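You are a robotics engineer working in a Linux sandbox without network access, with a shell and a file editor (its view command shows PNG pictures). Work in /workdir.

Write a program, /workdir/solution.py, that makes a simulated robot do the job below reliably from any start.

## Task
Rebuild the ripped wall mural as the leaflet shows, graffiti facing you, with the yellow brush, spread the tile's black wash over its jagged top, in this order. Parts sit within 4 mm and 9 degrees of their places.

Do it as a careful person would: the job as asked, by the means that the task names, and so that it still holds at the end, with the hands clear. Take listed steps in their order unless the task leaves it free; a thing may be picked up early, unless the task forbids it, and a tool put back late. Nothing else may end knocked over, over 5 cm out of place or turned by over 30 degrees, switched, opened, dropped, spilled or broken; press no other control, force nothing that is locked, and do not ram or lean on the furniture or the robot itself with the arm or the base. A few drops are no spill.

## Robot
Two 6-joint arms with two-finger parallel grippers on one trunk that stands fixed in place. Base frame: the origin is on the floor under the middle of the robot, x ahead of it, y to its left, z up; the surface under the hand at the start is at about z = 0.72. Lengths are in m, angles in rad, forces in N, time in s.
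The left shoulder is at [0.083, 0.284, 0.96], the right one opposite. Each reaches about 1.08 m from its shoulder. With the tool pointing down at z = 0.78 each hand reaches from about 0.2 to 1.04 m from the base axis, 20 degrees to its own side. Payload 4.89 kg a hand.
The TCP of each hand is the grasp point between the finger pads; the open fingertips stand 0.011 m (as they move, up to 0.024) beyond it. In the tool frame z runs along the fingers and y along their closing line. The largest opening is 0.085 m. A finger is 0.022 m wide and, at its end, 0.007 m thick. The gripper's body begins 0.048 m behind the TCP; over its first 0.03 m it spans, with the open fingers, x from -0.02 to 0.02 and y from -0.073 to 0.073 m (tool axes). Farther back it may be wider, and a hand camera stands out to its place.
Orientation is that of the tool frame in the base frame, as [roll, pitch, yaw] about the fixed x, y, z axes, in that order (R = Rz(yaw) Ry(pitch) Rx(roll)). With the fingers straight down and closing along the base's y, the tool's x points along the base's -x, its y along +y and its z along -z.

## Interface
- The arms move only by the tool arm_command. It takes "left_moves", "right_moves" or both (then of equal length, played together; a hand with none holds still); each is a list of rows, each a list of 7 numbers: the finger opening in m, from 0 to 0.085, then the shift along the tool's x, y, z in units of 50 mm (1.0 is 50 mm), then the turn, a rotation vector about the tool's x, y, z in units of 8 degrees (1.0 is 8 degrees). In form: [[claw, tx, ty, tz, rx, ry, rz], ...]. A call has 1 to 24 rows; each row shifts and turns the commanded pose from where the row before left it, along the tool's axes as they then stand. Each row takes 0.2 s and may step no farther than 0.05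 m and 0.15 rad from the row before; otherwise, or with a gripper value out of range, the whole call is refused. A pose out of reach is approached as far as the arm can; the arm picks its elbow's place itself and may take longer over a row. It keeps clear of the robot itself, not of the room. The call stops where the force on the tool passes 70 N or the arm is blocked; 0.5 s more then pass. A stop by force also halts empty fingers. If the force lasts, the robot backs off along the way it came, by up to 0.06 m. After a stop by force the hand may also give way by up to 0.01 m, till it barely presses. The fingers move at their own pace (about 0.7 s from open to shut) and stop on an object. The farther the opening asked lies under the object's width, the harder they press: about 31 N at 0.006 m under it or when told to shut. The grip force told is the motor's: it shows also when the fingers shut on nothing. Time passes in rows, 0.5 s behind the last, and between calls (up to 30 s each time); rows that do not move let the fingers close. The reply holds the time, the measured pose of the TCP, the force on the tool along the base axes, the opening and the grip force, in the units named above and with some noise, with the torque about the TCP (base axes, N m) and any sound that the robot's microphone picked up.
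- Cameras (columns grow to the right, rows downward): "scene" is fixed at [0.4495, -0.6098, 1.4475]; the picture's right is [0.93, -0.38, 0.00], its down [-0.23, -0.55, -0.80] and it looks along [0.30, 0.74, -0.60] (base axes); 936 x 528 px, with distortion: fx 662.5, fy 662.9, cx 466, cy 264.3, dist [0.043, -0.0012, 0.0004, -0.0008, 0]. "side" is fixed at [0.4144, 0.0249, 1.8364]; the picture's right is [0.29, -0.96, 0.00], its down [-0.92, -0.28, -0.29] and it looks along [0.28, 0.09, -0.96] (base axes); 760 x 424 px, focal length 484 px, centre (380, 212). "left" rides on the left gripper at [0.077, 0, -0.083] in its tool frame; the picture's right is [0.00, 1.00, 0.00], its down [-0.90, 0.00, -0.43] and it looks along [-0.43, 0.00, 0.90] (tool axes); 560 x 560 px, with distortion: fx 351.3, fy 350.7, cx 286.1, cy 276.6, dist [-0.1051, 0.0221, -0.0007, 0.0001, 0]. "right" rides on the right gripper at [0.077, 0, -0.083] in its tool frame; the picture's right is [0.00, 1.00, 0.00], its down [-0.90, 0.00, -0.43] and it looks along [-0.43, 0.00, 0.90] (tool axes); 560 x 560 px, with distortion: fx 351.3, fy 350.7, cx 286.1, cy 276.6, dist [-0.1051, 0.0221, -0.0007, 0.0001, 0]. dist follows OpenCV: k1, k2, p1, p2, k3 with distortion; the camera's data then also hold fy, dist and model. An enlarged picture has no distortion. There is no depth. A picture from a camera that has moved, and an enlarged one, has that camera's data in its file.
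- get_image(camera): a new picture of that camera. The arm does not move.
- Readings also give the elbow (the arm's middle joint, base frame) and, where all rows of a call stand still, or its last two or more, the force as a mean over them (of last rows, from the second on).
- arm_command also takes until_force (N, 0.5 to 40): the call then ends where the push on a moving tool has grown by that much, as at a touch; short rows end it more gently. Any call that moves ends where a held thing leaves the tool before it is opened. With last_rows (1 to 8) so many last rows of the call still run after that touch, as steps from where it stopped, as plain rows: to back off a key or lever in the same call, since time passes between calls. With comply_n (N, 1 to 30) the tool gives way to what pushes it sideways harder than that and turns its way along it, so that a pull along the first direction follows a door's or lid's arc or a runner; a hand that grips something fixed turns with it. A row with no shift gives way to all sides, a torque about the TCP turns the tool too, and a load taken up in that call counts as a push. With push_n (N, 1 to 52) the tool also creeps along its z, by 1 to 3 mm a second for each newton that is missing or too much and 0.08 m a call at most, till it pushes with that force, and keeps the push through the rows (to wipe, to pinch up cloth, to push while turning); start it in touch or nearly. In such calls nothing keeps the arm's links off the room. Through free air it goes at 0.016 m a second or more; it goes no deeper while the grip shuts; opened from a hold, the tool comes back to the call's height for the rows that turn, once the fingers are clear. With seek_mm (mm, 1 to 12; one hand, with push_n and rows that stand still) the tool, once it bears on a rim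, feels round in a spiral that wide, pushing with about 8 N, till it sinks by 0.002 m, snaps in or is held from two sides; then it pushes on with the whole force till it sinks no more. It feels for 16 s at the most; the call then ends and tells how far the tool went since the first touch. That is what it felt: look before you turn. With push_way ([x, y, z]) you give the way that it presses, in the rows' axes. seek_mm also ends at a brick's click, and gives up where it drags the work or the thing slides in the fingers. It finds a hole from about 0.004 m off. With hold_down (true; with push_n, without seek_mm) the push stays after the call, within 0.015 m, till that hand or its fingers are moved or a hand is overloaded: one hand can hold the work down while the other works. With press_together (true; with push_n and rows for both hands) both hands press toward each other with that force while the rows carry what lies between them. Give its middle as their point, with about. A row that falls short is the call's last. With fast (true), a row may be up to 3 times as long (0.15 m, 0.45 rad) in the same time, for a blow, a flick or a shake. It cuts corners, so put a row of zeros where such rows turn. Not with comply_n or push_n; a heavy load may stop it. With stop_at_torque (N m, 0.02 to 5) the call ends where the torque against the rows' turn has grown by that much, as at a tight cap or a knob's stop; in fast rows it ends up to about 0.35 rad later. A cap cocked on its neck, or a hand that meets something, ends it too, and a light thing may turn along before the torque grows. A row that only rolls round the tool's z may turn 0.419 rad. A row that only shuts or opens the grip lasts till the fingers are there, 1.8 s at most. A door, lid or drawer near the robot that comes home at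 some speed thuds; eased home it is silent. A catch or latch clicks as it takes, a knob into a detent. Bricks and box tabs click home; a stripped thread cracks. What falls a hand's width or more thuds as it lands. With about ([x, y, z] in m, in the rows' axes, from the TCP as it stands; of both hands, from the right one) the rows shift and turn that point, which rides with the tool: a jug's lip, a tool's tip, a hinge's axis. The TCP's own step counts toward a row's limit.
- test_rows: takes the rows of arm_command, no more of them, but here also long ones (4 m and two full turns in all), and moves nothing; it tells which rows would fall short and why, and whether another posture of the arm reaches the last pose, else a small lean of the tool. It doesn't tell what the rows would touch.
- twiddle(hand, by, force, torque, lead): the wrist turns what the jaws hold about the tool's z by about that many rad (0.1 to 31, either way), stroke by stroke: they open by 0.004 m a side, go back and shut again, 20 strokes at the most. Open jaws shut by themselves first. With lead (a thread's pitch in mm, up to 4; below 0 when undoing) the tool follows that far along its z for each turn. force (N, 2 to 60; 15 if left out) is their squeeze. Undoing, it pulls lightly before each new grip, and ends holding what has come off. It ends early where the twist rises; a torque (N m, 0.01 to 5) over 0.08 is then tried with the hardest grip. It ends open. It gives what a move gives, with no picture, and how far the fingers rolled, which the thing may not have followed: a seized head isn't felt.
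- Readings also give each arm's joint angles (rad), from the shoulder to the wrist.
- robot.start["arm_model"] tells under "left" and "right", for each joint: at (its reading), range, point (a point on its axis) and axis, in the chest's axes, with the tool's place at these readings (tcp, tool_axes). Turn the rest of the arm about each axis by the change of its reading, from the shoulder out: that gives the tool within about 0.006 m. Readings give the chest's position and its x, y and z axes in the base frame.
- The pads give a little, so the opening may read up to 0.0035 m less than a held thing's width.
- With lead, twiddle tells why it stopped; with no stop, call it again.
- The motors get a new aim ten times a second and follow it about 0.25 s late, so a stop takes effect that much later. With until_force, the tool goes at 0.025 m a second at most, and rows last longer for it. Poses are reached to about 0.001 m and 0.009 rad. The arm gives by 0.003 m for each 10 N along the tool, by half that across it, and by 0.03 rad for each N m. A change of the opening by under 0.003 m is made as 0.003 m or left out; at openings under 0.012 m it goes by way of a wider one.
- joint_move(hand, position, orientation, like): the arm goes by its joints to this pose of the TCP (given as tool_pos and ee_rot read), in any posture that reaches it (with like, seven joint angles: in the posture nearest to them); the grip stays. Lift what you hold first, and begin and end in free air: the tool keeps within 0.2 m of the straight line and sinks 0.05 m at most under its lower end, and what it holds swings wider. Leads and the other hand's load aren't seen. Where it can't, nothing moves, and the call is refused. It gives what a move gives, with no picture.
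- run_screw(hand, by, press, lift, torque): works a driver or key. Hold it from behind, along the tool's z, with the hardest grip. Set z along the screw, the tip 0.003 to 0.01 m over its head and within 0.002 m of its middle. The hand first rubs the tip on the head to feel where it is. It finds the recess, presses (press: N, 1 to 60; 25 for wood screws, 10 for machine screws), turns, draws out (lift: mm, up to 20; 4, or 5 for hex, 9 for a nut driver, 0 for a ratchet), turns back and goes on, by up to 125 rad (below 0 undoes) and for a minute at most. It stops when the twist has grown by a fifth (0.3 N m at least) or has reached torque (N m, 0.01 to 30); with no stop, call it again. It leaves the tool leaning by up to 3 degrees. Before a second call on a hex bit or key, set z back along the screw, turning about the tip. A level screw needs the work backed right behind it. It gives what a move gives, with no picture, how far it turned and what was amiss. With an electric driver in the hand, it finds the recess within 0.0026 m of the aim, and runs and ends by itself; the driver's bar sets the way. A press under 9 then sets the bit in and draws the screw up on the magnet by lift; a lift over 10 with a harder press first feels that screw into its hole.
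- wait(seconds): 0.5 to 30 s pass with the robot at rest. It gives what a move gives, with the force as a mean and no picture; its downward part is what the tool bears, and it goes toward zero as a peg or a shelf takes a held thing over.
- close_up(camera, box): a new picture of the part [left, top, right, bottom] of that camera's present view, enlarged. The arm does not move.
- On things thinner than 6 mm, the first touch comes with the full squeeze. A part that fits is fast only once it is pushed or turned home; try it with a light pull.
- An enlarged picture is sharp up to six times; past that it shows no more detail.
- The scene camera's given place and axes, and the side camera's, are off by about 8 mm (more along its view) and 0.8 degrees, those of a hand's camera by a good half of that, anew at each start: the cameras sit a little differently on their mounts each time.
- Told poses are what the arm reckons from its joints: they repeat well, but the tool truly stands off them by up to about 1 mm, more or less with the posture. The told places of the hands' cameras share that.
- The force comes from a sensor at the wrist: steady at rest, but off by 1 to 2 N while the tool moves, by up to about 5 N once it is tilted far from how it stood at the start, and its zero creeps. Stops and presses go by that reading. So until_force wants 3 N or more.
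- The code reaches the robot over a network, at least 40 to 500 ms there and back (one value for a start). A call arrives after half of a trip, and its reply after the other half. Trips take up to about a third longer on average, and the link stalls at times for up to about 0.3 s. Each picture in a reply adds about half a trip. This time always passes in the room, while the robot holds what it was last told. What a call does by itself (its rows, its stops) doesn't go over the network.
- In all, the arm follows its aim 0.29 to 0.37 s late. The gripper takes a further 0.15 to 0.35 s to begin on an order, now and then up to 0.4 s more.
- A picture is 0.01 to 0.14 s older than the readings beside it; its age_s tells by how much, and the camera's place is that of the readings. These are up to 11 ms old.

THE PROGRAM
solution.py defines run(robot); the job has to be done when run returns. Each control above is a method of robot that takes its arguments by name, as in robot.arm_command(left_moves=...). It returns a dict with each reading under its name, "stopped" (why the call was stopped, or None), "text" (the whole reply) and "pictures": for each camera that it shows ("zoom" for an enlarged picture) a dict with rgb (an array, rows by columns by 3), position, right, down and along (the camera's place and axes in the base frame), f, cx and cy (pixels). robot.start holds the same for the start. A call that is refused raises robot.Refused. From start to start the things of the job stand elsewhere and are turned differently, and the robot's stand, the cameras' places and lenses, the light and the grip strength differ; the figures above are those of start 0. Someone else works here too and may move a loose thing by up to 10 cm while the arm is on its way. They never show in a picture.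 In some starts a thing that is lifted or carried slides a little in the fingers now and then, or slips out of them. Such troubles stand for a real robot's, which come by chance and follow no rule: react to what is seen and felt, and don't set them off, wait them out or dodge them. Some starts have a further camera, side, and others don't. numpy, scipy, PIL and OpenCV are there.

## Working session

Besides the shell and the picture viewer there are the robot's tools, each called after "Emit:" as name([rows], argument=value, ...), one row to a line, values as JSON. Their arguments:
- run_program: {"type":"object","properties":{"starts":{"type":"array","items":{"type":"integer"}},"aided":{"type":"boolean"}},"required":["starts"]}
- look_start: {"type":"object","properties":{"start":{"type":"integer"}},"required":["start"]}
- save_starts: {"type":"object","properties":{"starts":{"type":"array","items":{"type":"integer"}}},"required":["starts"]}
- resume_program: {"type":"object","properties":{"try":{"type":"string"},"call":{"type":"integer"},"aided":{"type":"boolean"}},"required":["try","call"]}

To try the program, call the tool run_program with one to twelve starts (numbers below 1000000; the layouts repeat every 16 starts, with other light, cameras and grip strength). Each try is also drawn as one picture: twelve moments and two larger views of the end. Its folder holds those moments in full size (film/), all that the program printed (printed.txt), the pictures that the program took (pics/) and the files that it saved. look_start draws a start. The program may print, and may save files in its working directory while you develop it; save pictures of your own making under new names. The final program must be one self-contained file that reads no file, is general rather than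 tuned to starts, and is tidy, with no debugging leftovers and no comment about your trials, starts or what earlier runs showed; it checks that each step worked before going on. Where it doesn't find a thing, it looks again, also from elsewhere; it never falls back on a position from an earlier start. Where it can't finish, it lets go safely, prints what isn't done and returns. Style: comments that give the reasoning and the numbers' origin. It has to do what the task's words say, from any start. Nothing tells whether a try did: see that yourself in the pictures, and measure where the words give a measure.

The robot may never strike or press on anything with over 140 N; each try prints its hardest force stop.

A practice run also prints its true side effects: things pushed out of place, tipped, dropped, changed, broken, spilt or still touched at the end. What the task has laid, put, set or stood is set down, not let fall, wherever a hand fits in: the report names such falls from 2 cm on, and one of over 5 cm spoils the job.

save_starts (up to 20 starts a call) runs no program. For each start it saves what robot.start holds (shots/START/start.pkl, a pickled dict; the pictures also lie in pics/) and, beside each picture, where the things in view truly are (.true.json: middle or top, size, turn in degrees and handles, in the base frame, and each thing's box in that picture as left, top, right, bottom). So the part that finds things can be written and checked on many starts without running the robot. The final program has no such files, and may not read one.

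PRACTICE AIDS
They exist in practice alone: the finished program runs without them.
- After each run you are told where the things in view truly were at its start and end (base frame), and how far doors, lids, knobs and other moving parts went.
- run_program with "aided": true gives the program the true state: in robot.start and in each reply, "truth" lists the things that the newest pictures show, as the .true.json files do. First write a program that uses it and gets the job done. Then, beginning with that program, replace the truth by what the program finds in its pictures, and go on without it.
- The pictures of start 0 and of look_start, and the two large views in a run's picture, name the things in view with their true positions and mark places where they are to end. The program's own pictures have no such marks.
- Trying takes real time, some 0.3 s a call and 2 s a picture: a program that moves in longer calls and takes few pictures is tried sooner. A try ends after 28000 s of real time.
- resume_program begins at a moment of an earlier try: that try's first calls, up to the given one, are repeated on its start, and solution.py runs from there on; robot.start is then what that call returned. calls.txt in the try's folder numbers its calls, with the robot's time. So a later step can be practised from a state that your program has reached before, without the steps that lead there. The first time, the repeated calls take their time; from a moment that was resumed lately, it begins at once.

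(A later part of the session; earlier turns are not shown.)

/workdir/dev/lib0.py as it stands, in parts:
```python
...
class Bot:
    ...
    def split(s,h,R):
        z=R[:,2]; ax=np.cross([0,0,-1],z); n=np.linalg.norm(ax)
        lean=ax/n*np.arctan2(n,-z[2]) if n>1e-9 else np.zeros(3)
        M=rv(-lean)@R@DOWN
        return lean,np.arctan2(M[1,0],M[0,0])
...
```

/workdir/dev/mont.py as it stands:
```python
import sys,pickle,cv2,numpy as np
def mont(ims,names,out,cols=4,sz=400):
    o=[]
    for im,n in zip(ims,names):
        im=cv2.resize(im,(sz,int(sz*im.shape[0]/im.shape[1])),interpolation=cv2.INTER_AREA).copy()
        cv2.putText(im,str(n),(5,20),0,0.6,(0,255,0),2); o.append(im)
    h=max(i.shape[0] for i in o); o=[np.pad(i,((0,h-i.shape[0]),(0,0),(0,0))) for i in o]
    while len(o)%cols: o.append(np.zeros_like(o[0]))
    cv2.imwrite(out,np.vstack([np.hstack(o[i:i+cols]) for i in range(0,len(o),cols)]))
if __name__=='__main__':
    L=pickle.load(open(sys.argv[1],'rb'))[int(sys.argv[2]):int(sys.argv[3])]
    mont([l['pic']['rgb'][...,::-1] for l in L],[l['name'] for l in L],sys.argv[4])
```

```bash
cd /workdir && cat dev/truthjob.py
```

```text
import json
TN={'blue':'blue wall piece','green':'green wall piece','red':'red wall piece','purple':'purple wall piece','yellow':'yellow wall piece','small':'small wall piece','top':'jagged wall top'}
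TOFF={'blue':1.4,'green':-2,'red':-.4,'purple':0,'yellow':-.5,'small':-1,'top':1.4}
class Spy:
    def __init__(s,r): s.r=r; s.start=r.start; s.Refused=r.Refused; s.n=0; s.truth={}; s.log=[]; s.calls=[]; s.tag=''; s.take(r.start); s.t=0
    def take(s,rep):
        for t in rep.get('truth') or []: s.truth[t['name']]=t
    def __getattr__(s,k):
        def f(**kw):
            rep=getattr(s.r,k)(**kw); s.n+=1; s.take(rep); s.t=rep.get('t',s.t)
            s.calls.append(dict(n=s.n,k=k,kw=kw,rep={a:(np.array(b).tolist() if not isinstance(b,(str,type(None),dict)) else b) for a,b in rep.items() if a not in ('pictures','truth','arm_model')}))
            if k=='close_up': s.log.append(dict(n=s.n,tag=s.tag,hand=kw['camera'],truth=rep.get('truth')))
            if rep.get('stopped') and 'as was asked' not in rep['stopped']: print('   STOP',s.n,rep['stopped'])
            return rep
        return f

Grasp = namedtuple('Grasp', 'tool cost')
OPEN = 52*MM
def grasps(piece):
    out=[]
    long=piece.ends[1]-piece.ends[0]>0.06
    for side,lean,x,depth in product((0,np.pi),np.arange(-40,41,10)*DEG,np.arange(-30,31,6)*MM if long else (0,),np.arange(-2,15,2)*MM):
        z=piece.top_at(x+np.linspace(-11,11,5)*MM).mean()-depth
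        if z-11*MM*(np.cos(lean)+abs(np.sin(lean)))<3*MM: continue
        tool=frame((0,0,side),(x,0,z))@DOWN@frame((0,lean,0))@frame(at=(0,0,11*MM-finger_reach(THICK)))
        out.append((tool,abs(lean)/(30*DEG)*(1 if lean>0 else 2)+abs(x)/0.025+(14*MM-depth)/0.01))
    return np.array([o[0] for o in out]),np.array([o[1] for o in out])

class Job:
    def __init__(s,robot):
        s.robot=robot; s.hands=[Hand(robot,'left'),Hand(robot,'right')]; s.placed=[]; s.where={}; s.G={p.name:grasps(p) for p in PIECES}
    def true_pose(s,p):
        t=s.robot.truth[TN[p.name]]
        return flat(*t['centre'][:2],t['centre'][2]-t['size'][2]/2,t['yaw']*DEG+(np.pi if p.name=='top' else 0))@frame(at=(-TOFF[p.name]*MM,0,0))
    def refresh(s):
        T=s.robot.truth
        for p in PIECES:
            if TN[p.name] in T and p not in s.placed:
                new=s.true_pose(p)
                if p.name in s.where and norm(new[:3,3]-s.where[p.name][:3,3])>0.004 and getattr(s,'held',None) is not p: print('   MOVED',p.name,s.robot.tag,np.round(s.where[p.name][:3,3],3),round(heading(s.where[p.name])/DEG),'->',T[TN[p.name]]['centre'],T[TN[p.name]]['yaw'],T[TN[p.name]]['tilt'])
                s.where[p.name]=new
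        t=T['wash tile']['centre']; s.base=flat(round((t[0]+.17)/.01)*.01,round((t[1]+.27)/.01)*.01,0.74,-np.pi/2)
    def obstacles(s,but=None):
        T=s.robot.truth; B=s.base
        o=[span_box(B,(-2,2),(-0.275,1),(-0.1,-0.02)),span_box(B,(-0.8,-0.61),(-1,1),(-0.1,1)),span_box(B,(-0.117,0.117),(-0.044,0.044),(-0.02,0)),span_box(B,(0.395,0.9),(-0.148,0.072),(-0.02,-0.005)),span_box(B,(0.407,0.9),(-0.14,-0.08),(-0.02,0.036)),span_box(B,(0.412,0.9),(0,0.06),(-0.02,0.048))]
        o+=[span_box(B,(r[0]-.002,r[0]+.002),(-.002,.002),(0,r[2])) for r in RODS]
        for p in PIECES:
            if p is not but and p.name in s.where: o.append(p.box(B@frame(at=p.seat) if p in s.placed else s.where[p.name]))
        for n in ('yellow brush','brush rest','wash tile'):
            if n in T: o.append(Box(flat(*T[n]['centre'],T[n]['yaw']*DEG),np.array(T[n]['size'])/2))
        if 'leaflet' in T and T['leaflet']['centre'][1]>B[1,3]-0.25:
            t=T['leaflet']; o.append(Box(flat(*t['centre'],t['yaw']*DEG)@frame((-36*DEG,0,0)),np.array([0.21,0.003,0.163])))
        else: o.append(Box(B@frame(at=(0,0.25,0.113))@frame((-36*DEG,0,0)),np.array([0.19,0.003,0.163])))
        return o
    def look(s,h,tag,target,size):
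        s.robot.tag=tag; v=h.look(target,size); s.robot.log[-1]['tool']=h.pose.tolist(); s.robot.log[-1]['width']=h.width; s.refresh(); return v
    def park(s,h):
        goal=moved(DOWN,(0.42,0.42 if h.side=='left' else -0.5,1.08))
        if norm(h.pose[:3,3]-goal[:3,3])>0.01: h.travel(goal,s.obstacles())
    def use(s,h):
        for o in s.hands:
            if o is not h: s.park(o)
    def view(s,eye,target,size,tag,hands=None):
        pts=np.array(target)+np.array([(1,0,0),(-1,0,0),(0,1,0),(0,-1,0)])*size*0.4
        for h in hands or (s.hands if target[1]>s.base[1,3]-0.14 else s.hands[::-1]):
            for pose in h.viewpoints(np.array(eye),pts,s.obstacles())[:3]:
                s.use(h)
                if h.route(pose,s.obstacles()) is not None:
                    h.travel(pose,s.obstacles()); return s.look(h,tag,target,size)
        print('   no view',tag)
    def lifts(s,tools):
        z=tools[:,:3,2]
        return [np.tile(UP*0.07,(len(tools),1)),z/z[:,2:]*0.07]
    def pick_costs(s,h,p,pose,obst):
        tools=pose@s.G[p.name][0]; best=np.full(len(tools),np.inf); lift=np.zeros((len(tools),3))
        for k,up in enumerate(s.lifts(tools)):
            i=np.nonzero(h.reaches(tools)&h.reaches(moved(tools,up))&~np.isfinite(best))[0]
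            if not len(i): continue
            gap=np.min([h.clearance(moved(tools[i],up[i]*u),obst[1:],OPEN) for u in (0,0.3,0.65,1)]+[h.clearance(tools[i],obst[:1],THICK)*4],0)
            best[i]=np.where(gap>2*MM,np.maximum(0,10*MM-gap)/0.004+0.3*k,np.inf); lift[i]=up[i]
        return best,lift
    def place_costs(s,h,p):
        tools=s.base@frame(at=p.seat)@s.G[p.name][0]; rise=s.rise(p); obst=s.obstacles(p); cost=np.full(len(tools),np.inf)
        i=np.nonzero(h.reaches(tools)&h.reaches(moved(tools,UP*(rise+0.012))))[0]
        if len(i):
            gap=np.min([h.clearance(moved(tools[i],UP*u),obst,w) for u in (0,0.015,0.04) for w in (THICK,OPEN)],0)
            cost[i]=np.where(gap>1.9*MM,np.maximum(0,5*MM-gap)/0.01,np.inf)
        return cost
    def rise(s,p):
        return max(r[2] for r in RODS if p.ends[0]-0.008<r[0]-p.seat[0]<p.ends[1]+0.008)-p.seat[2]
    def plan(s,p):
        obst=s.obstacles(p); G,c0=s.G[p.name]; place={h:s.place_costs(h,p) for h in s.hands}; pick={h:s.pick_costs(h,p,s.where[p.name],obst) for h in s.hands}
        h=min(s.hands,key=lambda h:(c0+pick[h][0]+place[h]).min()); c=c0+pick[h][0]+place[h]; i=c.argmin()
        if c[i]<5: return h,G[i],pick[h][1][i],None,c[i]
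        direct=(h,G[i],pick[h][1][i],None,c[i])
        h=min(s.hands,key=lambda h:(c0+pick[h][0]).min()); c=c0+pick[h][0]; i=c.argmin()
        if not np.isfinite(c[i]): raise Trouble('no grasp for '+p.name)
        spots=[s.base@flat(x,y,-0.02,a*DEG) for x in np.arange(-0.2,0.25,0.04) for y in (-0.1,-0.13,-0.16,-0.2) for a in (0,-30,30,90,-90)]
        spots.sort(key=lambda q:norm(q[:3,3]-s.where[p.name][:3,3])+0.05*abs(wrap(heading(q)-heading(s.base))))
        for q in spots:
            b=p.box(q); tool=np.array([q@G[i],moved(q@G[i],UP*0.07)])
            if box_gaps(b.pose[None,None],b.half[None],obst[1:])[0]<0.022 or not h.reaches(tool).all() or h.clearance(tool,obst[1:],OPEN).min()<0.01: continue
            if min((c0+s.pick_costs(o,p,q,obst)[0]+place[o]).min() for o in s.hands)<min(4.5,direct[4]): return h,G[i],pick[h][1][i],q,c[i]
        if np.isfinite(direct[4]): return direct
        raise Trouble('no spot for '+p.name)
    def slip(s,h,p,held,tag):
        mid=apply(h.pose@held,(0,0,p.height*0.7)); s.look(h,tag+' '+p.name,mid,p.ends[1]-p.ends[0]+0.03)
        t=s.robot.truth[TN[p.name]]; want=h.pose@held@frame(at=(TOFF[p.name]*MM,0,p.height/2))
        d=want[:3,:3].T@(t['centre']-want[:3,3])*1000
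        if norm(d)>2.4 or t['tilt']>1: print('   SLIDE',tag,p.name,np.round(d,1),'tilt',t['tilt'],'w',h.width,'call',s.robot.n)
        return d
    def build(s,p):
        for attempt in range(5):
            h,g,lift,spot,cost=s.plan(p); s.use(h); pose=s.where[p.name]
            if spot is not None or attempt: print(p.name,h.side,'cost %.1f'%cost,'at',np.round(g[:3,3]*1000),'lean %.0f'%(np.arcsin(g[2,0])/DEG),'spot',None if spot is None else np.round(spot[:2,3],3),'t',s.robot.t)
            h.opening=OPEN; h.travel(moved(pose@g,lift),s.obstacles())
            mid=apply(pose,(0,0,p.height*0.7)); size=p.ends[1]-p.ends[0]+0.04
            s.look(h,'hover '+p.name,mid,size)
            if norm(s.where[p.name][:3,3]-pose[:3,3])>0.003: continue
            h.slide(-lift*0.45); ok=h.slide((pose@g)[:3,3]-h.pose[:3,3],0.005,until_force=6)
            s.look(h,'down '+p.name,mid,size)
            if not ok or norm(s.where[p.name][:3,3]-pose[:3,3])>0.003: print('   descent',ok); h.slide(lift); continue
            h.grip(0.04); h.grip(0.0305); s.held=p
            held=inv(h.pose)@pose; held=frame(inv(g)[:3,:3],held[:3,3]*(1,0,1))
            s.slip(h,p,held,'shut'); h.load=p.box(held)
            try:
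                if not h.slide(lift): raise Trouble('lift')
                s.slip(h,p,held,'lifted')
                goal=moved(spot,UP*0.07) if spot is not None else s.base@frame(at=p.seat+UP*(s.rise(p)+0.012))
                h.travel(goal@inv(held),s.obstacles(p))
                d=s.slip(h,p,held,'carried')
                if h.width<0.0325: raise Trouble('lost')
            except Trouble as e:
                print('   TROUBLE',p.name,e,h.width,h.pose[:3,3],'from',np.round(pose[:3,3],3),round(heading(pose)/DEG),[l for l in h.reply['text'].split('\n') if 'heard' in l]); h.load=None
                if h.width>0.0325: raise
                h.opening=0.085; h.slide(UP*0.05); s.robot.wait(seconds=1); s.look(h,'lost '+p.name,h.pose[:3,3]-UP*0.2,0.5); s.view((*h.pose[:2,3]-(0.08,0),1.15),(*h.pose[:2,3],0.74),0.35,'lost2 '+p.name); print('   now',s.robot.truth[TN[p.name]]); s.held=None
                if s.robot.truth[TN[p.name]]['tilt']>3 or s.where[p.name][2,3]>0.725: raise
                continue
            if norm(d)>1.8: held=held@frame(at=d*(1,0,1)*MM)
            if spot is not None:
                h.slide(-UP*0.055); h.slide(-UP*0.02,0.002,until_force=4); h.grip(OPEN); h.load=None; h.slide(UP*0.07); s.look(h,'staged '+p.name,spot[:3,3],size); s.held=None
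                continue
            seat=s.base@frame(at=p.seat)
            def to(dx,dy,z): return apply(seat,(dx*MM,dy*MM,z))-(h.pose@held)[:3,3]
            rods=np.interp(p.mouths[:,0]+p.seat[0],RODS[:,0],RODS[:,2])-p.seat[2]-p.mouths[:,2]
            for dx,dy in [(0,0),(1.3,0),(-1.3,0),(0,1.2),(0,-1.2),(1.3,1.2),(-1.3,1.2),(1.3,-1.2),(-1.3,-1.2),(2.6,0),(-2.6,0),(3.9,0),(-3.9,0)]:
                h.slide(to(dx,dy,rods.max()+0.004),0.002)
                ok=h.slide(to(dx,dy,rods.min()-0.007),0.0015,until_force=6)
                if not ok or dx or dy: print('   try',dx,dy,ok,'z %.1f'%(1000*apply(inv(seat),(h.pose@held)[:3,3])[2]),np.round(rods*1000),h.force)
                if ok: break
                h.slide(UP*(to(0,0,rods.max()+0.003)[2]))
            else: raise Trouble('no entry')
            ok=h.slide(UP*to(0,0,0.004)[2],0.005,until_force=10); f=h.force
            if ok: ok=h.slide(UP*to(0,0,-0.004)[2],0.001,until_force=5)
            if ok or abs(apply(inv(seat),(h.pose@held)[:3,3])[2])>0.0015: print('   seated',not ok,np.round(1000*apply(inv(seat),(h.pose@held)[:3,3]),1),f,h.force)
            s.slip(h,p,held,'seated')
            h.grip(OPEN); h.load=None; s.placed.append(p); s.held=None
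            h.slide(UP*(s.rise(p)+0.012)); s.look(h,'placed '+p.name,apply(seat,(0,0,0.03)),0.2)
            return
        raise Trouble('attempts')
    def work(s):
        L,R=s.hands; s.robot.get_image(camera='scene'); s.park_first()
        s.view((0.62,0.15,1.2),(0.8,0.12,0.74),0.4,'wide0',[L]); s.look(L,'wide',(0.85,0.12,0.74),0.9)
        B=s.base
        for y in (-0.33,-0.11,0.11,0.3):
            for x in ((-0.2,-0.02) if y in (-0.33,0.11) else (-0.02,-0.2)):
                s.view(apply(B,(-min(y,0.28),x,0.41)),apply(B,(-y*1.15,x*1.3+0.14,0.02)),0.38,'survey')
        for h in (R,L):
            sg=1 if h is R else -1
            for e in ((0.12*sg,-0.12,0.3),(0.16*sg,0.02,0.33),(0.0,-0.15,0.3),(0.03*sg,-0.03,0.38)):
                s.view(apply(B,e),apply(B,(0,0,0.01)),0.29,'cal',[h])
        for p in PIECES:
            if INSPECT:
                q=s.where[p.name]; mid=apply(q,(0,0,p.height*0.7)); size=p.ends[1]-p.ends[0]+0.05
                for k,e in enumerate(((0,0,0.3),(0,-0.13,0.24),(0,0.13,0.24))): s.view(apply(q,e),mid,size,f'insp{k} '+p.name)
        for n,size in (('yellow brush',0.24),('wash tile',0.16)):
            c=np.array(s.robot.truth[n]['centre']); s.view(c+(0,0,0.36),c,size,n); s.view(c+(0.08,0.05,0.33),c,size,n)
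        for p in PIECES: s.build(p)
        s.view(apply(B,(0.08,-0.33,0.2)),apply(B,(0,0,0.07)),0.21,'wall',[R,L])
        s.view(apply(B,(0,-0.02,0.38)),apply(B,(0,0,0.1)),0.21,'walltop',[L])
    def park_first(s):
        if 'wash tile' not in s.robot.truth: s.robot.truth['wash tile']=dict(centre=[0.65,-0.2,0.724],size=[.096,.096,.008],yaw=0)
        s.refresh(); s.park(s.hands[1]); s.robot.get_image(camera='right');s.robot.get_image(camera='scene'); s.refresh()
INSPECT=True
def run(robot):
    r=Spy(robot)
    try: Job(r).work()
    except Trouble as e: print('FAILED',e,r.n,r.tag)
    finally: json.dump(r.log,open('log.json','w')); json.dump(r.calls,open('calls.json','w'),default=str)
```

```bash
cd /workdir && cat dev/ex_paint.py; cat dev/data.py; cat dev/show.py; ls; ls runs 2>/dev/null | tail -5
```

```text
def ori(yaw,tilt): return frame((0,0,yaw))@DOWN@frame((0,tilt,0))
class Job3(Job):
    def work(s):
        L,R=s.hands; h=L; s.robot.get_image(camera='scene'); s.robot.truth['wash tile']=dict(centre=[0.65,-0.2,0.724],size=[.096,.096,.008],yaw=0); s.refresh(); s.placed=list(PIECES); s.where={p.name:s.base for p in PIECES}
        B=s.base; top=PIECES[-1]; seat=B@frame(at=top.seat)
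        yaw=-125*DEG; c=np.array([0.642,0.015,0.744]); ex=np.array([np.cos(yaw),np.sin(yaw),0])
        g=ori(yaw+np.pi,42*DEG); g=moved(g,c+0.022*ex-g[:3,2]*0.016)
        h.opening=0.036; h.travel(moved(g,UP*0.07),s.obstacles()); s.look(h,'hover brush',c,0.22)
        h.slide(-UP*0.07,0.005,until_force=6); s.look(h,'down brush',c+0.05*ex,0.15); h.grip(0); print('w',h.width,h.reply['left_grip_force'])
        s.look(h,'shut brush',c+0.07*ex,0.08)
        tip=apply(inv(h.pose),c+0.095*ex)*(1,0,1); h.slide(UP*0.12)
        A=ori(0,-45*DEG)
        def at(p): return moved(A,np.array(p)-A[:3,:3]@tip)
        def now(): return apply(h.pose,tip)
        def dip():
            T=np.array([0.65,-0.2,0.728]); h.travel(at((now()[0],now()[1],0.93)),[]); h.travel(at(T+UP*0.2),[]); h.travel(at(T+UP*0.012),[])
            s.look(h,'before dip',now(),0.07); f=h.force
            h.slide(-UP*0.025,0.001,until_force=3); print('tile at',np.round(now(),4),f,h.force); h.slide(UP*0.03); s.look(h,'after dip',now(),0.07)
            h.travel(at(T+UP*0.2),[])
        def shot(tag):
            h.travel(at(apply(seat,(-0.1,-0.02,0.09))),[]); s.look(R,tag,apply(seat,(0.02,0,0.04)),0.17)
        def lane(y,x0,x1,force,step):
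            h.travel(at(apply(seat,(x0,y,0.075))),[]); h.travel(at(apply(seat,(x0,y,top.top_at(x0)+0.008))),[]); f0=h.force
            h.slide(-UP*0.02,0.001,until_force=3); z0=apply(inv(seat),now()); out=[]
            for a,b in zip(np.linspace(x0,x1,4),np.linspace(x0,x1,4)[1:]):
                h.aim=frame(h.aim[:3,:3],h.pose[:3,3])
                xs=np.linspace(a,b,int(abs(b-a)/step)+1)[1:]
                h.play([moved(h.aim,B[:3,:3]@(x-a,0,top.top_at(x)-top.top_at(a))) for x in xs],push_n=float(max(1,force+f0[2])),push_way=[float(v) for v in -h.aim[2,:3]])
                out.append((np.round(apply(inv(seat),now())*1000,1).tolist(),np.round(h.force-f0,1).tolist(),h.reply['stopped']))
            print('lane',y,'touch',np.round(z0*1000,1),out[-1])
            h.slide(UP*0.03)
        h.travel(at((0.64,0.02,0.93)),[]); dip(); h.travel(at((0.7,0.15,0.93)),[])
        eye=apply(B,(0.22,-0.03,0.4)); V=R.viewpoints(eye,apply(seat,[(-0.07,0,0.05),(0.1,0,0.05)]),s.obstacles()); V=V[np.argmin(V[:,1,3]+0.3*V[:,1,2]*-1)]
        R.travel(V,s.obstacles()); shot('dry')
        for k,y in enumerate((0,-0.01,0.01,0,-0.01,0.01)):
            lane(y,-0.054,0.057,3,0.002); shot(f'lane{k}')
        for j in range(2):
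            s.park(R); dip(); h.travel(at((0.7,0.15,0.93)),[]); R.travel(V,s.obstacles())
            for k,y in enumerate((0,-0.01,0.01)):
                lane(y,-0.054,0.057,3,0.002); shot(f'lane{k+6+3*j}')
        print(s.robot.truth.get('yellow brush'))
def run(robot):
    robot.start['arm_model']=ARM; robot.start['pictures']={k:dict(v,rgb=np.zeros((560,560,3))) for k,v in LENS.items()}
    r=Spy(robot)
    try: Job3(r).work()
    except Trouble as e: print('FAILED',e,r.n,r.tag)
    finally: json.dump(r.log,open('log.json','w')); json.dump(r.calls,open('calls.json','w'),default=str)
import json,glob,os,sys,cv2,numpy as np
sys.path.insert(0,'/workdir/dev')
from mont import mont
RUNS={0:'012_start0',1:'012_start1',**{k:f'013_start{k}' for k in (2,3,4,5,7,8)},**{k:f'015_start{k}' for k in (6,9,10,11,12,13,14,15)}}
TN={'blue':'blue wall piece','green':'green wall piece','red':'red wall piece','purple':'purple wall piece','yellow':'yellow wall piece','small':'small wall piece','top':'jagged wall top'}
TOFF={'blue':1.4,'green':-2,'red':-.4,'purple':0,'yellow':-.5,'small':-1,'top':1.4}
def entries(k):
    run='/workdir/runs/'+RUNS.get(k,k)
    L=json.load(open(run+'/log.json')); F=sorted(glob.glob(run+'/pics/*_zoom.png'),key=lambda f:int(os.path.basename(f).split('_')[0]))
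    assert len(L)==len(F)
    for e,f in zip(L,F): e['file']=f
    return L
def picture(e):
    p=json.load(open(e['file'][:-3]+'json')); p=dict(p.get('camera_data',p)); p['rgb']=cv2.imread(e['file'])[...,::-1]; return p
import sys,json,cv2,glob,os
sys.path.insert(0,'dev')
from mont import mont
run=sys.argv[1]; pat=sys.argv[2].split(',') if len(sys.argv)>2 else ['']
cols=int(sys.argv[3]) if len(sys.argv)>3 else 4; sz=int(sys.argv[4]) if len(sys.argv)>4 else 380
L=json.load(open(run+'/log.json')); F=sorted(glob.glob(run+'/pics/*_zoom.png'))
ims=[];names=[]
for e,f in zip(L,F):
    if any(p in e['tag'] for p in pat):
        ims.append(cv2.imread(f)); names.append(f"{os.path.basename(f)[:3]} {e['hand'][0]} {e['tag']}")
mont(ims[:24],names[:24],'pics/m.png',cols,sz); print(len(ims),len(L),len(F))
dev
pics
runs
shots
solution.py
start0
t1.py
t2.py
t3.py
015_start15
015_start6
015_start9
016_start0
017_start0
```

View /workdir/start0/pics/000_scene.png

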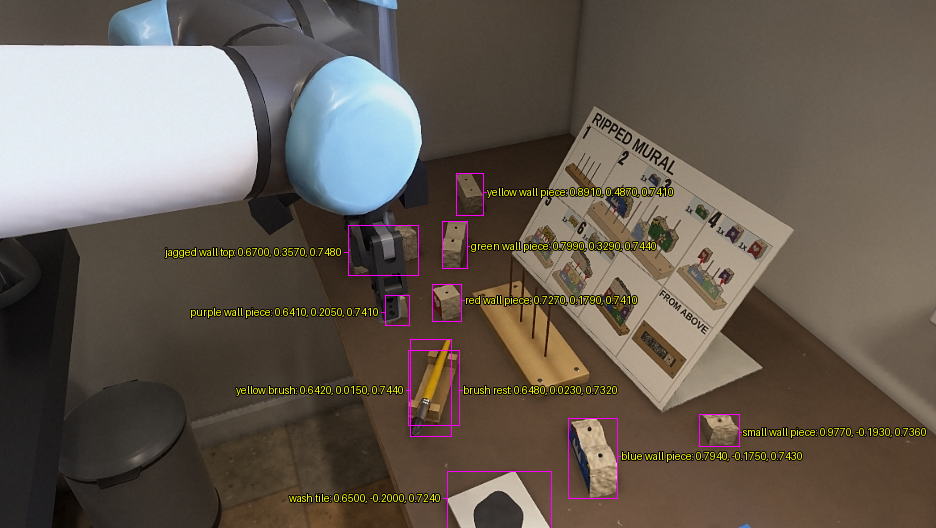

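```bash
cd /workdir && for f in t_find t_like t_hover t_clutter t_brush t_cal t_plan; do echo "## $f"; cat dev/$f.py; done; cat runs/015_start14/printed.txt | head -60
```

```text
## t_find
from env import *
def guesses(views,piece,rest,area,n=6):
    outline=piece.outline(rest[2,:3]); pts=apply(rest,outline.points); low,high=pts.min(0),pts.max(0)
    mid=(low+high)/2*(1,1,0); size=(high-low)[:2]; out=[]
    for sc,spot in rectangles(views,area,size,TABLE+pts[:,2].mean(),2*MM)[:n]:
        for turn in np.arange(0,360,90 if abs(size[0]-size[1])<0.008 else 180):
            pose,fit=settle(views,outline,flat(*spot[:2,3],TABLE,heading(spot)+turn*DEG)@moved(rest,-mid))
            out.append((fit,pose,sc))
    return sorted(out,key=lambda g:-g[0])
if __name__=='__main__':
  for k in map(int,sys.argv[1:]):
    E=entries(k); hs,base=hands_of(k); t0=time.time()
    V=[view(e,hs) for e in E if e['tag'] in ('cal','survey')]
    for p in PIECES:
        T=[q for q in (tpose(v.e,KEY[p]) for v in V) if q is not None][-1]
        G=guesses(V,p,p.rests[0],((0.54,1.1),(base[1,3]-0.48,base[1,3]+0.54)))
        s=''; rank=None
        for i,(fit,pose,sc) in enumerate(G):
            d=diff(pose,T); ok=norm(d[:2])<4 and abs(d[5])<8
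            L=[l for l in (likeness(v,p,pose) for v in V) if l is not None]
            if i<3 or (ok and rank is None): s+=' | %s%d %.2f(%.2f) L%s'%('*' if ok else '',i,fit,sc,'%.2f'%max(L) if L else '-')+(' %s'%d[[0,1,5]] if ok else '')
            if ok: rank=i
        print(k,KEY[p].ljust(6),s,'' if rank is not None else 'MISSED')
    print('t %.1f'%(time.time()-t0))
## t_like
from env import *
good={};bad={}
for k in range(2,16):
    E=entries(k); hs,base=hands_of(k)
    for e in E:
        tg=e['tag'].split()
        if tg[0] in('insp1','insp2'):
            T=tpose(e,tg[1]); p=BY[tg[1]]
            if T is None: continue
            v=view(e,hs)
            for q in PIECES:
                if abs(q.size[0]-p.size[0])>0.02 or abs(q.size[2]-p.size[2])>0.008: continue
                for a in (0,np.pi):
                    pose,fit=settle([v],q.outline(),T@frame((0,0,a)))
                    l=likeness(v,q,pose)
                    if l is None: continue
                    if q is p and a==0: good.setdefault(tg[1],[]).append(round(l,2))
                    else: bad.setdefault((KEY[q],'on',tg[1],'front' if a==0 else 'back'),[]).append(l)
for k,v in good.items(): print(k,sorted(v))
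for k,v in bad.items():
    if max(v)>0.25: print(k,round(max(v),2),round(np.median(v),2))
## t_hover
from env import *
rng=np.random.default_rng(0); res={}
for k in range(16):
    E=entries(k); hs,base=hands_of(k)
    for e in E:
        tg=e['tag'].split()
        if tg[0] in('hover','down'):
            T=tpose(e,tg[1]); p=BY[tg[1]]
            if T is None: continue
            v=view(e,hs)
            for sh in (False,True):
                pose,fit=settle([v],p.outline(),T@flat(*rng.normal(0,0.002,2),0,rng.normal(0,0.04)),shaded=sh); d=diff(pose,T)
                w=rng.uniform(0,7); off=settle([v],p.outline(),T@flat(0.03*np.cos(w),0.03*np.sin(w),0,0),shaded=sh)[1]
                res.setdefault((tg[0],sh,tg[1]),[]).append((*d[[0,1,5]],fit,off))
                if norm(d[:2])>2.5 or abs(d[5])>2 or fit<0.35: print(k,e['tag'],sh,os.path.basename(e['file']),d,'%.2f'%fit)
for k,v in sorted(res.items()):
    v=np.array(v); print(k,len(v),'mean',np.median(v[:,:3],0).round(1),'sd',v[:,:3].std(0).round(1),'fit min %.2f med %.2f'%(v[:,3].min(),np.median(v[:,3])),'off max %.2f'%v[:,4].max())
## t_clutter
from env import *
ims=[];names=[]
for k in map(int,sys.argv[1:]):
    E=entries(k); hs,base=hands_of(k); t0=time.time()
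    V=[view(e,hs) for e in E if e['tag'] in ('survey',)]
    T={}
    for v in V:
        for t in v.e['truth']: T[t['name']]=t
    known=[span_box(base,(-0.117,0.117),(-0.044,0.044),(-0.02,0))]+[span_box(base,(r[0]-.002,r[0]+.002),(-.002,.002),(0,r[2])) for r in RODS]
    known+=[Box(flat(*t['centre'],t['yaw']*DEG),np.array(t['size'])/2) for n,t in T.items() if n in TN.values() or n in('yellow brush','brush rest','wash tile')]
    t0=time.time(); B,front=clutter(V,known,base); print(k,len(B),'front %.3f'%(front-base[0,3]),'left %.3f'%(B[0].pose[1,3]-0.1-base[1,3]),'t %.1f'%(time.time()-t0))
    xs=np.arange(1.25,0.45,-0.002); ys=base[1,3]+np.arange(0.68,-0.68,-0.002); X,Y=np.meshgrid(xs,ys,indexing='ij'); P=np.stack([X,Y,X*0+TABLE],-1)
    im=np.nan_to_num(np.nanmedian([v.sample(P,picture(v.e)['rgb'].astype(np.float32)) for v in V],0))[...,::-1].astype(np.uint8).copy()
    px=lambda p:np.c_[(ys[0]-p[:,1])/0.002,(xs[0]-p[:,0])/0.002].round().astype(np.int32)
    o=im.copy()
    for b in sorted(B,key=lambda b:b.half[2]):
        c=corners(b); h=c[:,2].max()-TABLE
        cv2.fillConvexPoly(o,cv2.convexHull(px(c)),(255,0,0) if h>0.1 else (0,int(255-h*3000),255))
    im=cv2.addWeighted(im,0.6,o,0.4,0)
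    for b in known: cv2.polylines(im,[cv2.convexHull(px(corners(b)))],True,(0,255,0),1)
    if 'leaflet' in T:
        t=T['leaflet']; cv2.polylines(im,[cv2.convexHull(px(corners(Box(flat(*t['centre'],t['yaw']*DEG),np.array(t['size'])/2))))],True,(255,255,255),1)
    ims.append(im); names.append(k)
mont(ims,names,'pics/m.png',3,600)
## t_brush
from env import *
for k in range(16):
    E=entries(k); hs,base=hands_of(k); area=((0.5,1.1),(base[1,3]-0.55,base[1,3]+0.55)); out=[]
    for tags in (('survey',),('yellow brush',)):
        V=[view(e,hs) for e in E if e['tag'] in tags]
        if not V: continue
        T={t['name']:t for v in V for t in v.e['truth']}; t=T['yellow brush']; t0=time.time()
        b=brush_in(V,area); out+=[None if b is None else diff(b,flat(*t['centre'],t['yaw']*DEG)),'%.1fs'%(time.time()-t0)]
        if tags==('survey',):
            t0=time.time(); q=tile_in(V,area); out+=['tile',None if q is None else ((q[:3,3]-T['wash tile']['centre'])*1000).round(1),'%.1fs'%(time.time()-t0)]
    print(k,*out)
## t_cal
from env import *
os.makedirs('dev/cal',exist_ok=True)
for k in range(16):
    E=entries(k); hs={s:H(s) for s in ('left','right')}; T=true_base(E); t0=time.time()
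    v=view(E[1],hs); R=rectangles([v],((0.6,1.0),(-0.15,0.4)),PLATE_SIZE[:2],0.74,4*MM); t1=time.time()
    base,sc=settle([v],oblong(*PLATE_SIZE[:2]),R[0][1]); 
    if base[1,0]>0: base=base@frame((0,0,np.pi))
    d0=(base[:2,3]-T[:2,3])*1000
    V=[view(e,hs) for e in E if e['tag']=='cal']
    S=[(v,i,p) for v in V for i,p in screws_in(v,base,0.018)]
    base,typ=adjust(base,S,list(hs.values())); n1=len(S)
    S=[(v,i,p) for v in V for i,p in screws_in(v,base,0.003)]
    base,typ=adjust(base,S,list(hs.values())); d1=(base[:2,3]-T[:2,3])*1000; n2=len(S)
    V=[view(e,hs) for e in E if e['tag'].split()[0] in ('cal','survey','wide0','insp0','insp1','insp2','carried','placed','hover')]
    S=[(v,i,p) for v in V for i,p in screws_in(v,base,0.003)]
    base,typ2=adjust(base,S,list(hs.values()))
    print(k,[round(float(r[0]),2) for r in R[:3]],'%.2f'%sc,d0.round(1),n1,n2,'typ %.2f'%(typ*1000),d1.round(1),'|',len(S),'%.2f'%(typ2*1000),((base[:2,3]-T[:2,3])*1000).round(1),'%.2f'%(heading(base)/DEG+90),*[(h.mount_error[:3,3]*1000).round(1) for h in hs.values()],'t %.1f'%(t1-t0))
    pickle.dump(dict(base=base,**{s:h.mount_error for s,h in hs.items()}),open(f'dev/cal/{k}.pkl','wb'))
## t_plan
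import pickle,json,glob,time,sys
exec(open('solution.py').read())
class R: pass
for k in range(16):
    r=R(); r.start=pickle.load(open(f'shots/{k}/start.pkl','rb')); r.Refused=Exception
    r.start['truth']=[t for f in glob.glob(f'shots/{k}/pics/*.true.json') for t in json.load(open(f))['things']]
    j=Job(Spy(r)); j.refresh(); out=[]; t0=time.time()
    for p in PIECES:
        try:
            h,g,lift,spot,c=j.plan(p); o=f"{p.name[:3]}:{h.side[0]}{c:.1f}/{np.arcsin(g[2,0])/DEG:.0f}"
            if spot is not None:
                j.where[p.name]=spot; h,g,lift,spot,c=j.plan(p); o+=f">{h.side[0]}{c:.1f}/{np.arcsin(g[2,0])/DEG:.0f}"
            if p.name in('blue','green'): o+=f"[{g[0,3]*1000:.0f},{g[2,3]*1000:.0f}]"
        except Trouble as e: o=str(e).upper()
        out.append(o); j.placed.append(p)
    print(k,*out,round(time.time()-t0,1))
   no view insp2 blue
   no view insp2 yellow
   no view insp2 top
   STOP 122 stopped in row 5 (left hand): the held thing left the tool; the commanded pose is now the measured one
   TROUBLE green lift 0.0313 [0.7009 0.3529 0.8255] from [0.699 0.367 0.72 ] -82 []
   now {'name': 'green wall piece', 'centre': [0.699, 0.365, 0.744], 'size': [0.092, 0.034, 0.048], 'yaw': -81.0, 'tilt': 0, 'foot_top_z': [0.72, 0.768]}
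green left cost 1.6 at [14.  0. 36.] lean 40 spot None t 233.9
   MOVED green down green [0.699 0.363 0.72 ] -81 -> [0.625, 0.339, 0.744] -77.0 0
   descent True
green left cost 1.6 at [14.  0. 36.] lean 40 spot None t 243.7
   SLIDE lifted red [ 0.4  0.4 -5.4] tilt 3 w 0.034 call 163
   SLIDE carried red [ 0.2 -0.2 -4.9] tilt 2 w 0.034 call 165
   TROUBLE yellow the left hand has no clear way 0.034 [0.9864 0.5109 0.8298] from [0.986 0.51  0.72 ] -75 []
FAILED the left hand has no clear way 204 lifted yellow
```

```bash
cd /workdir && python3 - <<'E'
import json,glob,pickle
import numpy as np
for k in range(16):
    T={}
    for f in glob.glob(f'shots/{k}/pics/*.true.json'):
        d=json.load(open(f))
        for t in (d if isinstance(d,list) else d.get('things',d.get('truth',[]))): T[t['name']]=t
    print(k,' | '.join(f"{n.split()[0][:4] if 'brush' not in n else n[:7]} {t['centre'][0]:.2f},{t['centre'][1]:.2f},{t['yaw']:.0f}" for n,t in sorted(T.items()) if 'centre' in t))
E
```

```text
0 blue 0.79,-0.17,-102 | brush r 0.65,0.02,-125 | gree 0.80,0.33,-120 | jagg 0.67,0.36,4 | moul 0.71,-0.39,-90 | purp 0.64,0.20,-171 | red 0.73,0.18,-86 | smal 0.98,-0.19,72 | wash 0.65,-0.20,-87 | yellow  0.64,0.01,-125 | yell 0.89,0.49,83
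1 blue 0.81,-0.18,-2 | brush r 0.62,0.06,-72 | gree 0.74,0.17,-125 | jagg 0.82,0.36,85 | moul 0.71,-0.44,-90 | purp 0.66,0.21,-175 | red 0.73,-0.05,-111 | smal 0.83,-0.25,-52 | wash 0.65,-0.25,-87 | yellow  0.63,0.05,-72 | yell 0.87,0.21,47
2 blue 0.93,-0.20,-94 | brush r 0.66,-0.04,-53 | gree 0.79,0.24,-111 | jagg 0.66,0.28,-128 | purp 0.88,0.18,-147 | red 0.62,0.14,-174 | smal 0.92,0.08,-65 | wash 0.65,-0.25,-87 | yellow  0.66,-0.05,-53 | yell 0.89,0.35,37
3 blue 0.82,-0.20,-131 | brush r 0.62,0.05,-83 | gree 0.80,0.31,-82 | jagg 0.67,0.36,-64 | moul 0.71,-0.39,-90 | purp 0.93,0.09,-142 | red 0.93,-0.20,154 | smal 0.73,-0.04,161 | wash 0.65,-0.20,-87 | yellow  0.62,0.04,-83 | yell 0.77,0.47,-18
4 blue 0.91,-0.06,96 | brush r 0.66,-0.07,-120 | gree 0.78,0.21,-76 | jagg 0.73,0.38,48 | moul 0.71,-0.44,-90 | purp 0.86,0.20,-110 | red 0.82,-0.17,60 | smal 0.92,-0.20,180 | wash 0.65,-0.25,-87 | yellow  0.66,-0.08,-120 | yell 0.61,0.17,-66
5 blue 0.74,-0.18,80 | brush r 0.63,0.02,-115 | gree 0.67,0.19,-88 | jagg 0.90,0.18,-83 | moul 0.71,-0.52,-90 | plat 0.71,-0.48,-90 | purp 0.73,0.05,-162 | red 0.84,-0.18,-97 | smal 0.90,-0.18,-13 | wash 0.65,-0.25,-87 | yellow  0.62,0.01,-115 | yell 0.86,0.41,139
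6 blue 0.91,-0.29,-120 | brush r 0.66,-0.06,-65 | gree 0.77,0.23,-97 | jagg 0.65,0.26,-47 | moul 0.71,-0.48,-90 | plat 0.71,-0.48,-90 | purp 0.70,0.08,86 | red 0.87,-0.18,97 | smal 0.78,-0.34,-6 | wash 0.65,-0.25,-87 | yellow  0.67,-0.07,-65 | yell 0.90,0.36,55
7 blue 0.77,-0.16,11 | brush r 0.66,0.03,-82 | gree 0.72,0.20,-60 | jagg 0.85,0.30,57 | moul 0.71,-0.44,-90 | purp 0.92,0.10,-83 | red 0.66,-0.15,77 | smal 0.83,-0.28,108 | wash 0.65,-0.25,-87 | yellow  0.66,0.01,-82 | yell 0.60,0.30,121
8 blue 0.90,-0.24,-122 | brush r 0.71,0.10,-76 | gree 0.78,0.26,-81 | jagg 0.85,0.25,-104 | moul 0.71,-0.47,-90 | moul 0.83,-0.43,-90 | plat 0.71,-0.43,-90 | purp 0.64,0.24,-173 | red 0.80,-0.11,-135 | smal 0.74,-0.25,126 | wash 0.65,-0.20,-87 | yellow  0.71,0.09,-76 | yell 0.85,0.42,-48
9 blue 0.85,-0.03,-90 | brush r 0.65,0.11,-78 | gree 0.81,0.32,-68 | jagg 0.59,0.28,99 | moul 0.66,-0.47,-90 | plat 0.66,-0.43,-90 | purp 0.74,0.22,-108 | red 0.60,-0.03,-10 | smal 0.66,-0.07,147 | wash 0.60,-0.20,-87 | yellow  0.65,0.10,-78 | yell 0.95,0.43,169
10 blue 0.87,0.13,83 | brush r 0.64,0.01,-90 | gree 0.72,0.25,-82 | jagg 0.61,0.28,28 | moul 0.66,-0.39,-90 | purp 0.80,0.25,2 | red 0.64,0.17,-36 | smal 0.72,-0.16,25 | wash 0.60,-0.20,-87 | yellow  0.64,-0.00,-90 | yell 0.64,0.39,-81
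11 blue 0.84,-0.18,-156 | brush r 0.68,0.02,-99 | gree 0.67,0.19,-113 | jagg 0.69,0.37,-177 | purp 0.61,-0.01,47 | red 0.66,-0.14,-112 | smal 0.82,-0.29,-73 | wash 0.65,-0.25,-87 | yellow  0.68,0.01,-99 | yell 0.81,0.20,-24
12 blue 0.93,-0.12,96 | gree 0.81,0.31,-109 | jagg 0.63,0.20,-138 | moul 0.71,-0.52,-90 | moul 0.83,-0.43,-90 | plat 0.71,-0.43,-90 | purp 0.98,0.30,174 | red 0.85,-0.25,14 | smal 0.75,-0.02,-34 | wash 0.65,-0.20,-87 | yellow  0.67,0.00,-81 | yell 0.65,0.30,-162
13 blue 0.86,-0.19,-60 | brush r 0.62,0.06,-99 | gree 0.74,0.24,-74 | jagg 0.62,0.26,-46 | moul 0.66,-0.39,-90 | purp 0.83,0.31,8 | red 0.86,0.01,51 | smal 0.78,-0.21,-10 | wash 0.60,-0.25,-87 | yellow  0.62,0.05,-99 | yell 0.99,0.39,12
14 blue 0.93,0.10,-94 | brush r 0.70,0.17,-61 | gree 0.70,0.37,-82 | jagg 0.94,0.29,89 | moul 0.71,-0.28,-90 | plat 0.71,-0.28,-90 | purp 0.92,0.39,-1 | red 0.60,0.16,-140 | smal 0.79,0.01,19 | wash 0.65,-0.05,-87 | yellow  0.70,0.17,-61 | yell 0.99,0.51,-75
15 blue 0.87,-0.09,35 | brush r 0.63,0.09,-93 | gree 0.81,0.36,-114 | jagg 0.66,0.28,23 | moul 0.71,-0.38,-90 | plat 0.71,-0.38,-90 | purp 1.03,0.32,-42 | red 0.78,-0.18,-131 | smal 0.78,-0.09,74 | wash 0.65,-0.15,-87 | yellow  0.63,0.08,-93 | yell 0.70,0.17,-84
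```

```bash
cd /workdir && ls pics | head -50; grep -h "MOVED\|TROUBLE\|now \|seated\|try " runs/01[235]_start*/printed.txt | cut -c1-190 | head -70; ls runs/017_start0
```

```text
a.png
b.png
m.png
m0.png
m1.png
   try 0 0 True z 92.7 [100. 105.] [-2.5 -1.5  2.5]
   seated True [-0.2  0.4  0.2] [-1.9 -1.4  2.4] [-2.1 -1.6  3.3]
   try 0 0 True z 94.0 [102. 120.] [ 0.4  0.4 -0.6]
   seated True [ 1.  -0.2  0.1] [ 1.2  0.5 -0.5] [0.9 0.4 1. ]
   try 0 0 True z 50.8 [57.] [ 0.2 -0.1  0.8]
   seated True [-0.4 -0.2  0.4] [-0.2  0.1  0.5] [-0.1  0.3  1.2]
   try 0 0 True z 68.0 [76.] [-0.3  0.1  1.1]
   seated True [-0.5  0.1  0.6] [-0.4  0.5  0.6] [-0.2 -0.2  2.1]
   try 0 0 True z 49.5 [61. 57.] [-0.1 -0.5  0.3]
   seated True [-0.7  0.1  0.7] [-0.5 -0.3  1.4] [0.  0.2 2.1]
   try 0 0 True z 32.6 [40.] [-0.2 -0.3  0.4]
   seated True [0.8 0.6 0. ] [-0.6 -0.6  0.7] [-0.3 -0.8  1.7]
   try 0 0 True z 12.5 [20. 25. 22.] [-0.3 -0.3  0.1]
   seated True [-1.2 -0.5  0.4] [-0.4 -0.4  0.4] [ 0.  -0.7  1.8]
   try 0 0 True z 93.7 [100. 105.] [-0.7  0.8 -1.3]
   seated True [-0.  -0.4  0.1] [-0.7  0.8 -1. ] [-0.5  0.5 -0.3]
   try 0 0 True z 94.8 [102. 120.] [ 1.3 -0.8 -0.2]
   seated True [-0.2  0.5 -0.4] [ 0.6 -0.5  0.3] [ 0.2 -0.9  1.3]
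   try 0 0 True z 49.5 [57.] [-0.4 -0.1  0.6]
   seated True [ 0.  -0.3  0.3] [-0.2  0.2  0.2] [-0.7  0.5  1.2]
   try 0 0 True z 69.6 [76.] [-0.8  0.3  0.6]
   seated True [0.3 0.8 0.8] [-0.6 -0.3  0.4] [-0.4 -0.1  0.7]
   try 0 0 True z 49.1 [61. 57.] [ 0.1  0.2 -0.2]
   seated True [ 0.2 -0.5  0.2] [-0.2  0.2 -0.1] [-0.1  0.3  1.2]
   try 0 0 True z 32.4 [40.] [ 0.  -0.2  0.3]
   seated True [-0.4 -0.3  0.2] [0.1 0.1 0.2] [ 0.2 -0.3  0.6]
   try 0 0 True z 13.5 [20. 25. 22.] [-0.3 -0.2  0. ]
   seated True [0.1 0.2 0.1] [-0.8 -0.3 -0.6] [-0.7  0.   1.3]
   try 0 0 False z -60321.9 [102. 120.] [ 0.4  0.2 -0.7]
   try 1.3 0 False z -60148.2 [102. 120.] [ 0.   0.2 -1.2]
   try -1.3 0 False z -59977.2 [102. 120.] [ 0.9  0.1 -2.1]
   try 0 1.2 False z -59722.4 [102. 120.] [ 0.4  0.3 -1.4]
   try 0 -1.2 False z -59504.2 [102. 120.] [ 0.1  0.  -1. ]
   try 1.3 1.2 False z -59285.4 [102. 120.] [ 0.8 -0.3 -1.3]
   try -1.3 1.2 False z -59043.2 [102. 120.] [-0.3 -0.5 -1.1]
   try 1.3 -1.2 False z -58763.2 [102. 120.] [ 1.5 -0.5 -0.9]
   try -1.3 -1.2 False z -58474.5 [102. 120.] [ 0.3 -0.2 -1.3]
   try 2.6 0 False z -58159.9 [102. 120.] [ 0.6  0.1 -1.8]
   try -2.6 0 False z -57888.0 [102. 120.] [ 0.5  0.5 -1.7]
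   try 3.9 0 False z -57465.3 [102. 120.] [ 1.3 -0.5 -2.1]
   try -3.9 0 False z -57078.8 [102. 120.] [ 0.5  0.  -0.6]
FAILED no entry 171 carried green
   TROUBLE lost 0.022 [0.8198 0.0402 0.9316]
   now {'name': 'green wall piece', 'centre': [-8.2, 14.75, -59.976], 'size': [0.092, 0.034, 0.048], 'yaw': -82.0, 'tilt': 0, 'foot_top_z': [-60.0, -59.952]}
   MOVED red down red [ 0.817 -0.175  0.72 ] 60 -> {'name': 'red wall piece', 'centre': [0.834, -0.272, 0.741], 'size': [0.039, 0.034, 0.042], 'yaw': 53.0, 'tilt': 0, 'foot_top_z': [0.72, 0.
   TROUBLE lost 0.0184 [ 0.8214 -0.0422  0.9005]
   now {'name': 'small wall piece', 'centre': [-8.2, 18.7, -59.984], 'size': [0.037, 0.034, 0.032], 'yaw': 180.0, 'tilt': 0, 'foot_top_z': [-60.0, -59.968]}
   STOP 109 stopped in row 5 (left hand): the held thing left the tool; the commanded pose is now the measured one
   TROUBLE lift 0.0 [ 0.7395 -0.1991  0.8426]
   now {'name': 'blue wall piece', 'centre': [0.734, -0.194, 0.743], 'size': [0.091, 0.034, 0.046], 'yaw': 81.0, 'tilt': 0, 'foot_top_z': [0.72, 0.766]}
   TROUBLE lost 0.022 [ 0.8214 -0.0429  0.8989]
   now {'name': 'small wall piece', 'centre': [-8.207, 18.697, -59.984], 'size': [0.037, 0.034, 0.032], 'yaw': -14.0, 'tilt': 0, 'foot_top_z': [-60.0, -59.968]}
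   STOP 129 stopped in row 1 (right hand): the force on the tool passed its limit at 117 N (the readings are from after the stop); the commanded pose is now the measured one
   TROUBLE lost 0.0216 [ 0.8216 -0.0468  0.9131]
   now {'name': 'green wall piece', 'centre': [-8.2, 14.7, -59.976], 'size': [0.092, 0.034, 0.048], 'yaw': -60.0, 'tilt': 0, 'foot_top_z': [-60.0, -59.952]}
   MOVED blue down blue [ 0.897 -0.242  0.72 ] -122 -> {'name': 'blue wall piece', 'centre': [0.917, -0.189, 0.743], 'size': [0.091, 0.034, 0.046], 'yaw': -125.0, 'tilt': 0, 'foot_top_z': [0
   try 0 0 False z 40.5 [40.] [0.2 0.6 1.3]
   try 1.3 0 False z 40.5 [40.] [ 0.2 -0.3  0.6]
   try -1.3 0 True z 32.6 [40.] [0.  0.2 0.7]
   SLIDE seated small [0.7 0.4 0.5] tilt 2 w 0.034 call 221
   MOVED yellow down yellow [0.807 0.204 0.72 ] -24 -> [0.861, 0.28, 0.741] -23.0 0
   STOP 150 stopped in row 5 (right hand): the held thing left the tool; the commanded pose is now the measured one
   TROUBLE green lift 0.0299 [0.8033 0.2988 0.8252] from [0.807 0.312 0.72 ] -109 []
   now {'name': 'green wall piece', 'centre': [0.809, 0.312, 0.744], 'size': [0.092, 0.034, 0.048], 'yaw': -109.0, 'tilt': 0, 'foot_top_z': [0.72, 0.768]}
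   seated True [ 0.5  0.3 -1.6] [-0.4 -0.2  0.2] [-0.3 -0.5  0. ]
   seated True [-0.9  0.2  2.8] [-0.1 -0.1 -0.1] [-0.1  0.3  1.2]
   STOP 239 stopped in row 10 (left hand): the held thing left the tool; the commanded pose is now the measured one
   TROUBLE top the left hand was stopped on its way 0.0307 [0.6636 0.199  0.9564] from [0.625 0.257 0.72 ] 134 ['heard: thud']
   now {'name': 'jagged wall top', 'centre': [0.625, 0.202, 0.748], 'size': [0.12, 0.034, 0.056], 'yaw': -70.0, 'tilt': 0, 'foot_top_z': [0.72, 0.776]}
   STOP 122 stopped in row 5 (left hand): the held thing left the tool; the commanded pose is now the measured one
calls.json
calls.txt
film
film.png
log.json
pics
printed.txt
solution.py
```

```bash
cd /workdir && grep -l "117 N" runs/*/printed.txt; f=$(grep -l "117 N" runs/*/printed.txt|head -1); cat $f | cut -c1-250; sed -n 122,131p $(dirname $f)/calls.txt | cut -c1-200; ls runs; ls runs/00*/pics | head -40
```

```text
runs/013_start7/printed.txt
   no view insp2 purple
   SLIDE carried blue [-0.8 -0.3 -3.6] tilt 1 w 0.034 call 114
   STOP 129 stopped in row 1 (right hand): the force on the tool passed its limit at 117 N (the readings are from after the stop); the commanded pose is now the measured one
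   SLIDE shut green [-16509.7   -849.4 -60856.5] tilt 0 w 0.0216 call 130
   SLIDE lifted green [-16387.    -761.  -60961.7] tilt 0 w 0.0216 call 132
   SLIDE carried green [-14323.6  -8849.2 -60988.8] tilt 0 w 0.0216 call 134
   TROUBLE lost 0.0216 [ 0.8216 -0.0468  0.9131]
   now {'name': 'green wall piece', 'centre': [-8.2, 14.7, -59.976], 'size': [0.092, 0.034, 0.048], 'yaw': -60.0, 'tilt': 0, 'foot_top_z': [-60.0, -59.952]}
FAILED no grasp for green 137 lost green
122 267.2 s close_up
123 272.4 s arm_command
124 277.9 s arm_command
125 278.2 s close_up
126 280.0 s arm_command
127 282.6 s arm_command
128 283.0 s close_up
129 284.8 s arm_command
130 285.2 s close_up
131 287.4 s arm_command
002_start0
003_start0
004_start0
005_start0
006_start0
007_start0
008_start0
009_start0
010_start0
010_start1
011_start0
011_start1
012_start0
012_start1
013_start2
013_start3
013_start4
013_start5
013_start7
013_start8
014_start2
014_start5
014_start8
015_start10
015_start11
015_start12
015_start13
015_start14
015_start15
015_start6
015_start9
016_start0
017_start0
runs/002_start0/pics:
000_left.json
000_left.png
000_right.json
000_right.png
000_scene.json
000_scene.png
000_side.json
000_side.png
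001_zoom.json
001_zoom.png
002_zoom.json
002_zoom.png
003_zoom.json
003_zoom.png
004_zoom.json
004_zoom.png
005_zoom.json
005_zoom.png
006_zoom.json
006_zoom.png
007_zoom.json
007_zoom.png
008_right.json
008_right.png

runs/003_start0/pics:
000_left.json
000_left.png
000_right.json
000_right.png
000_scene.json
000_scene.png
000_side.json
000_side.png
004_zoom.json
004_zoom.png
006_zoom.json
006_zoom.png
009_zoom.json
```

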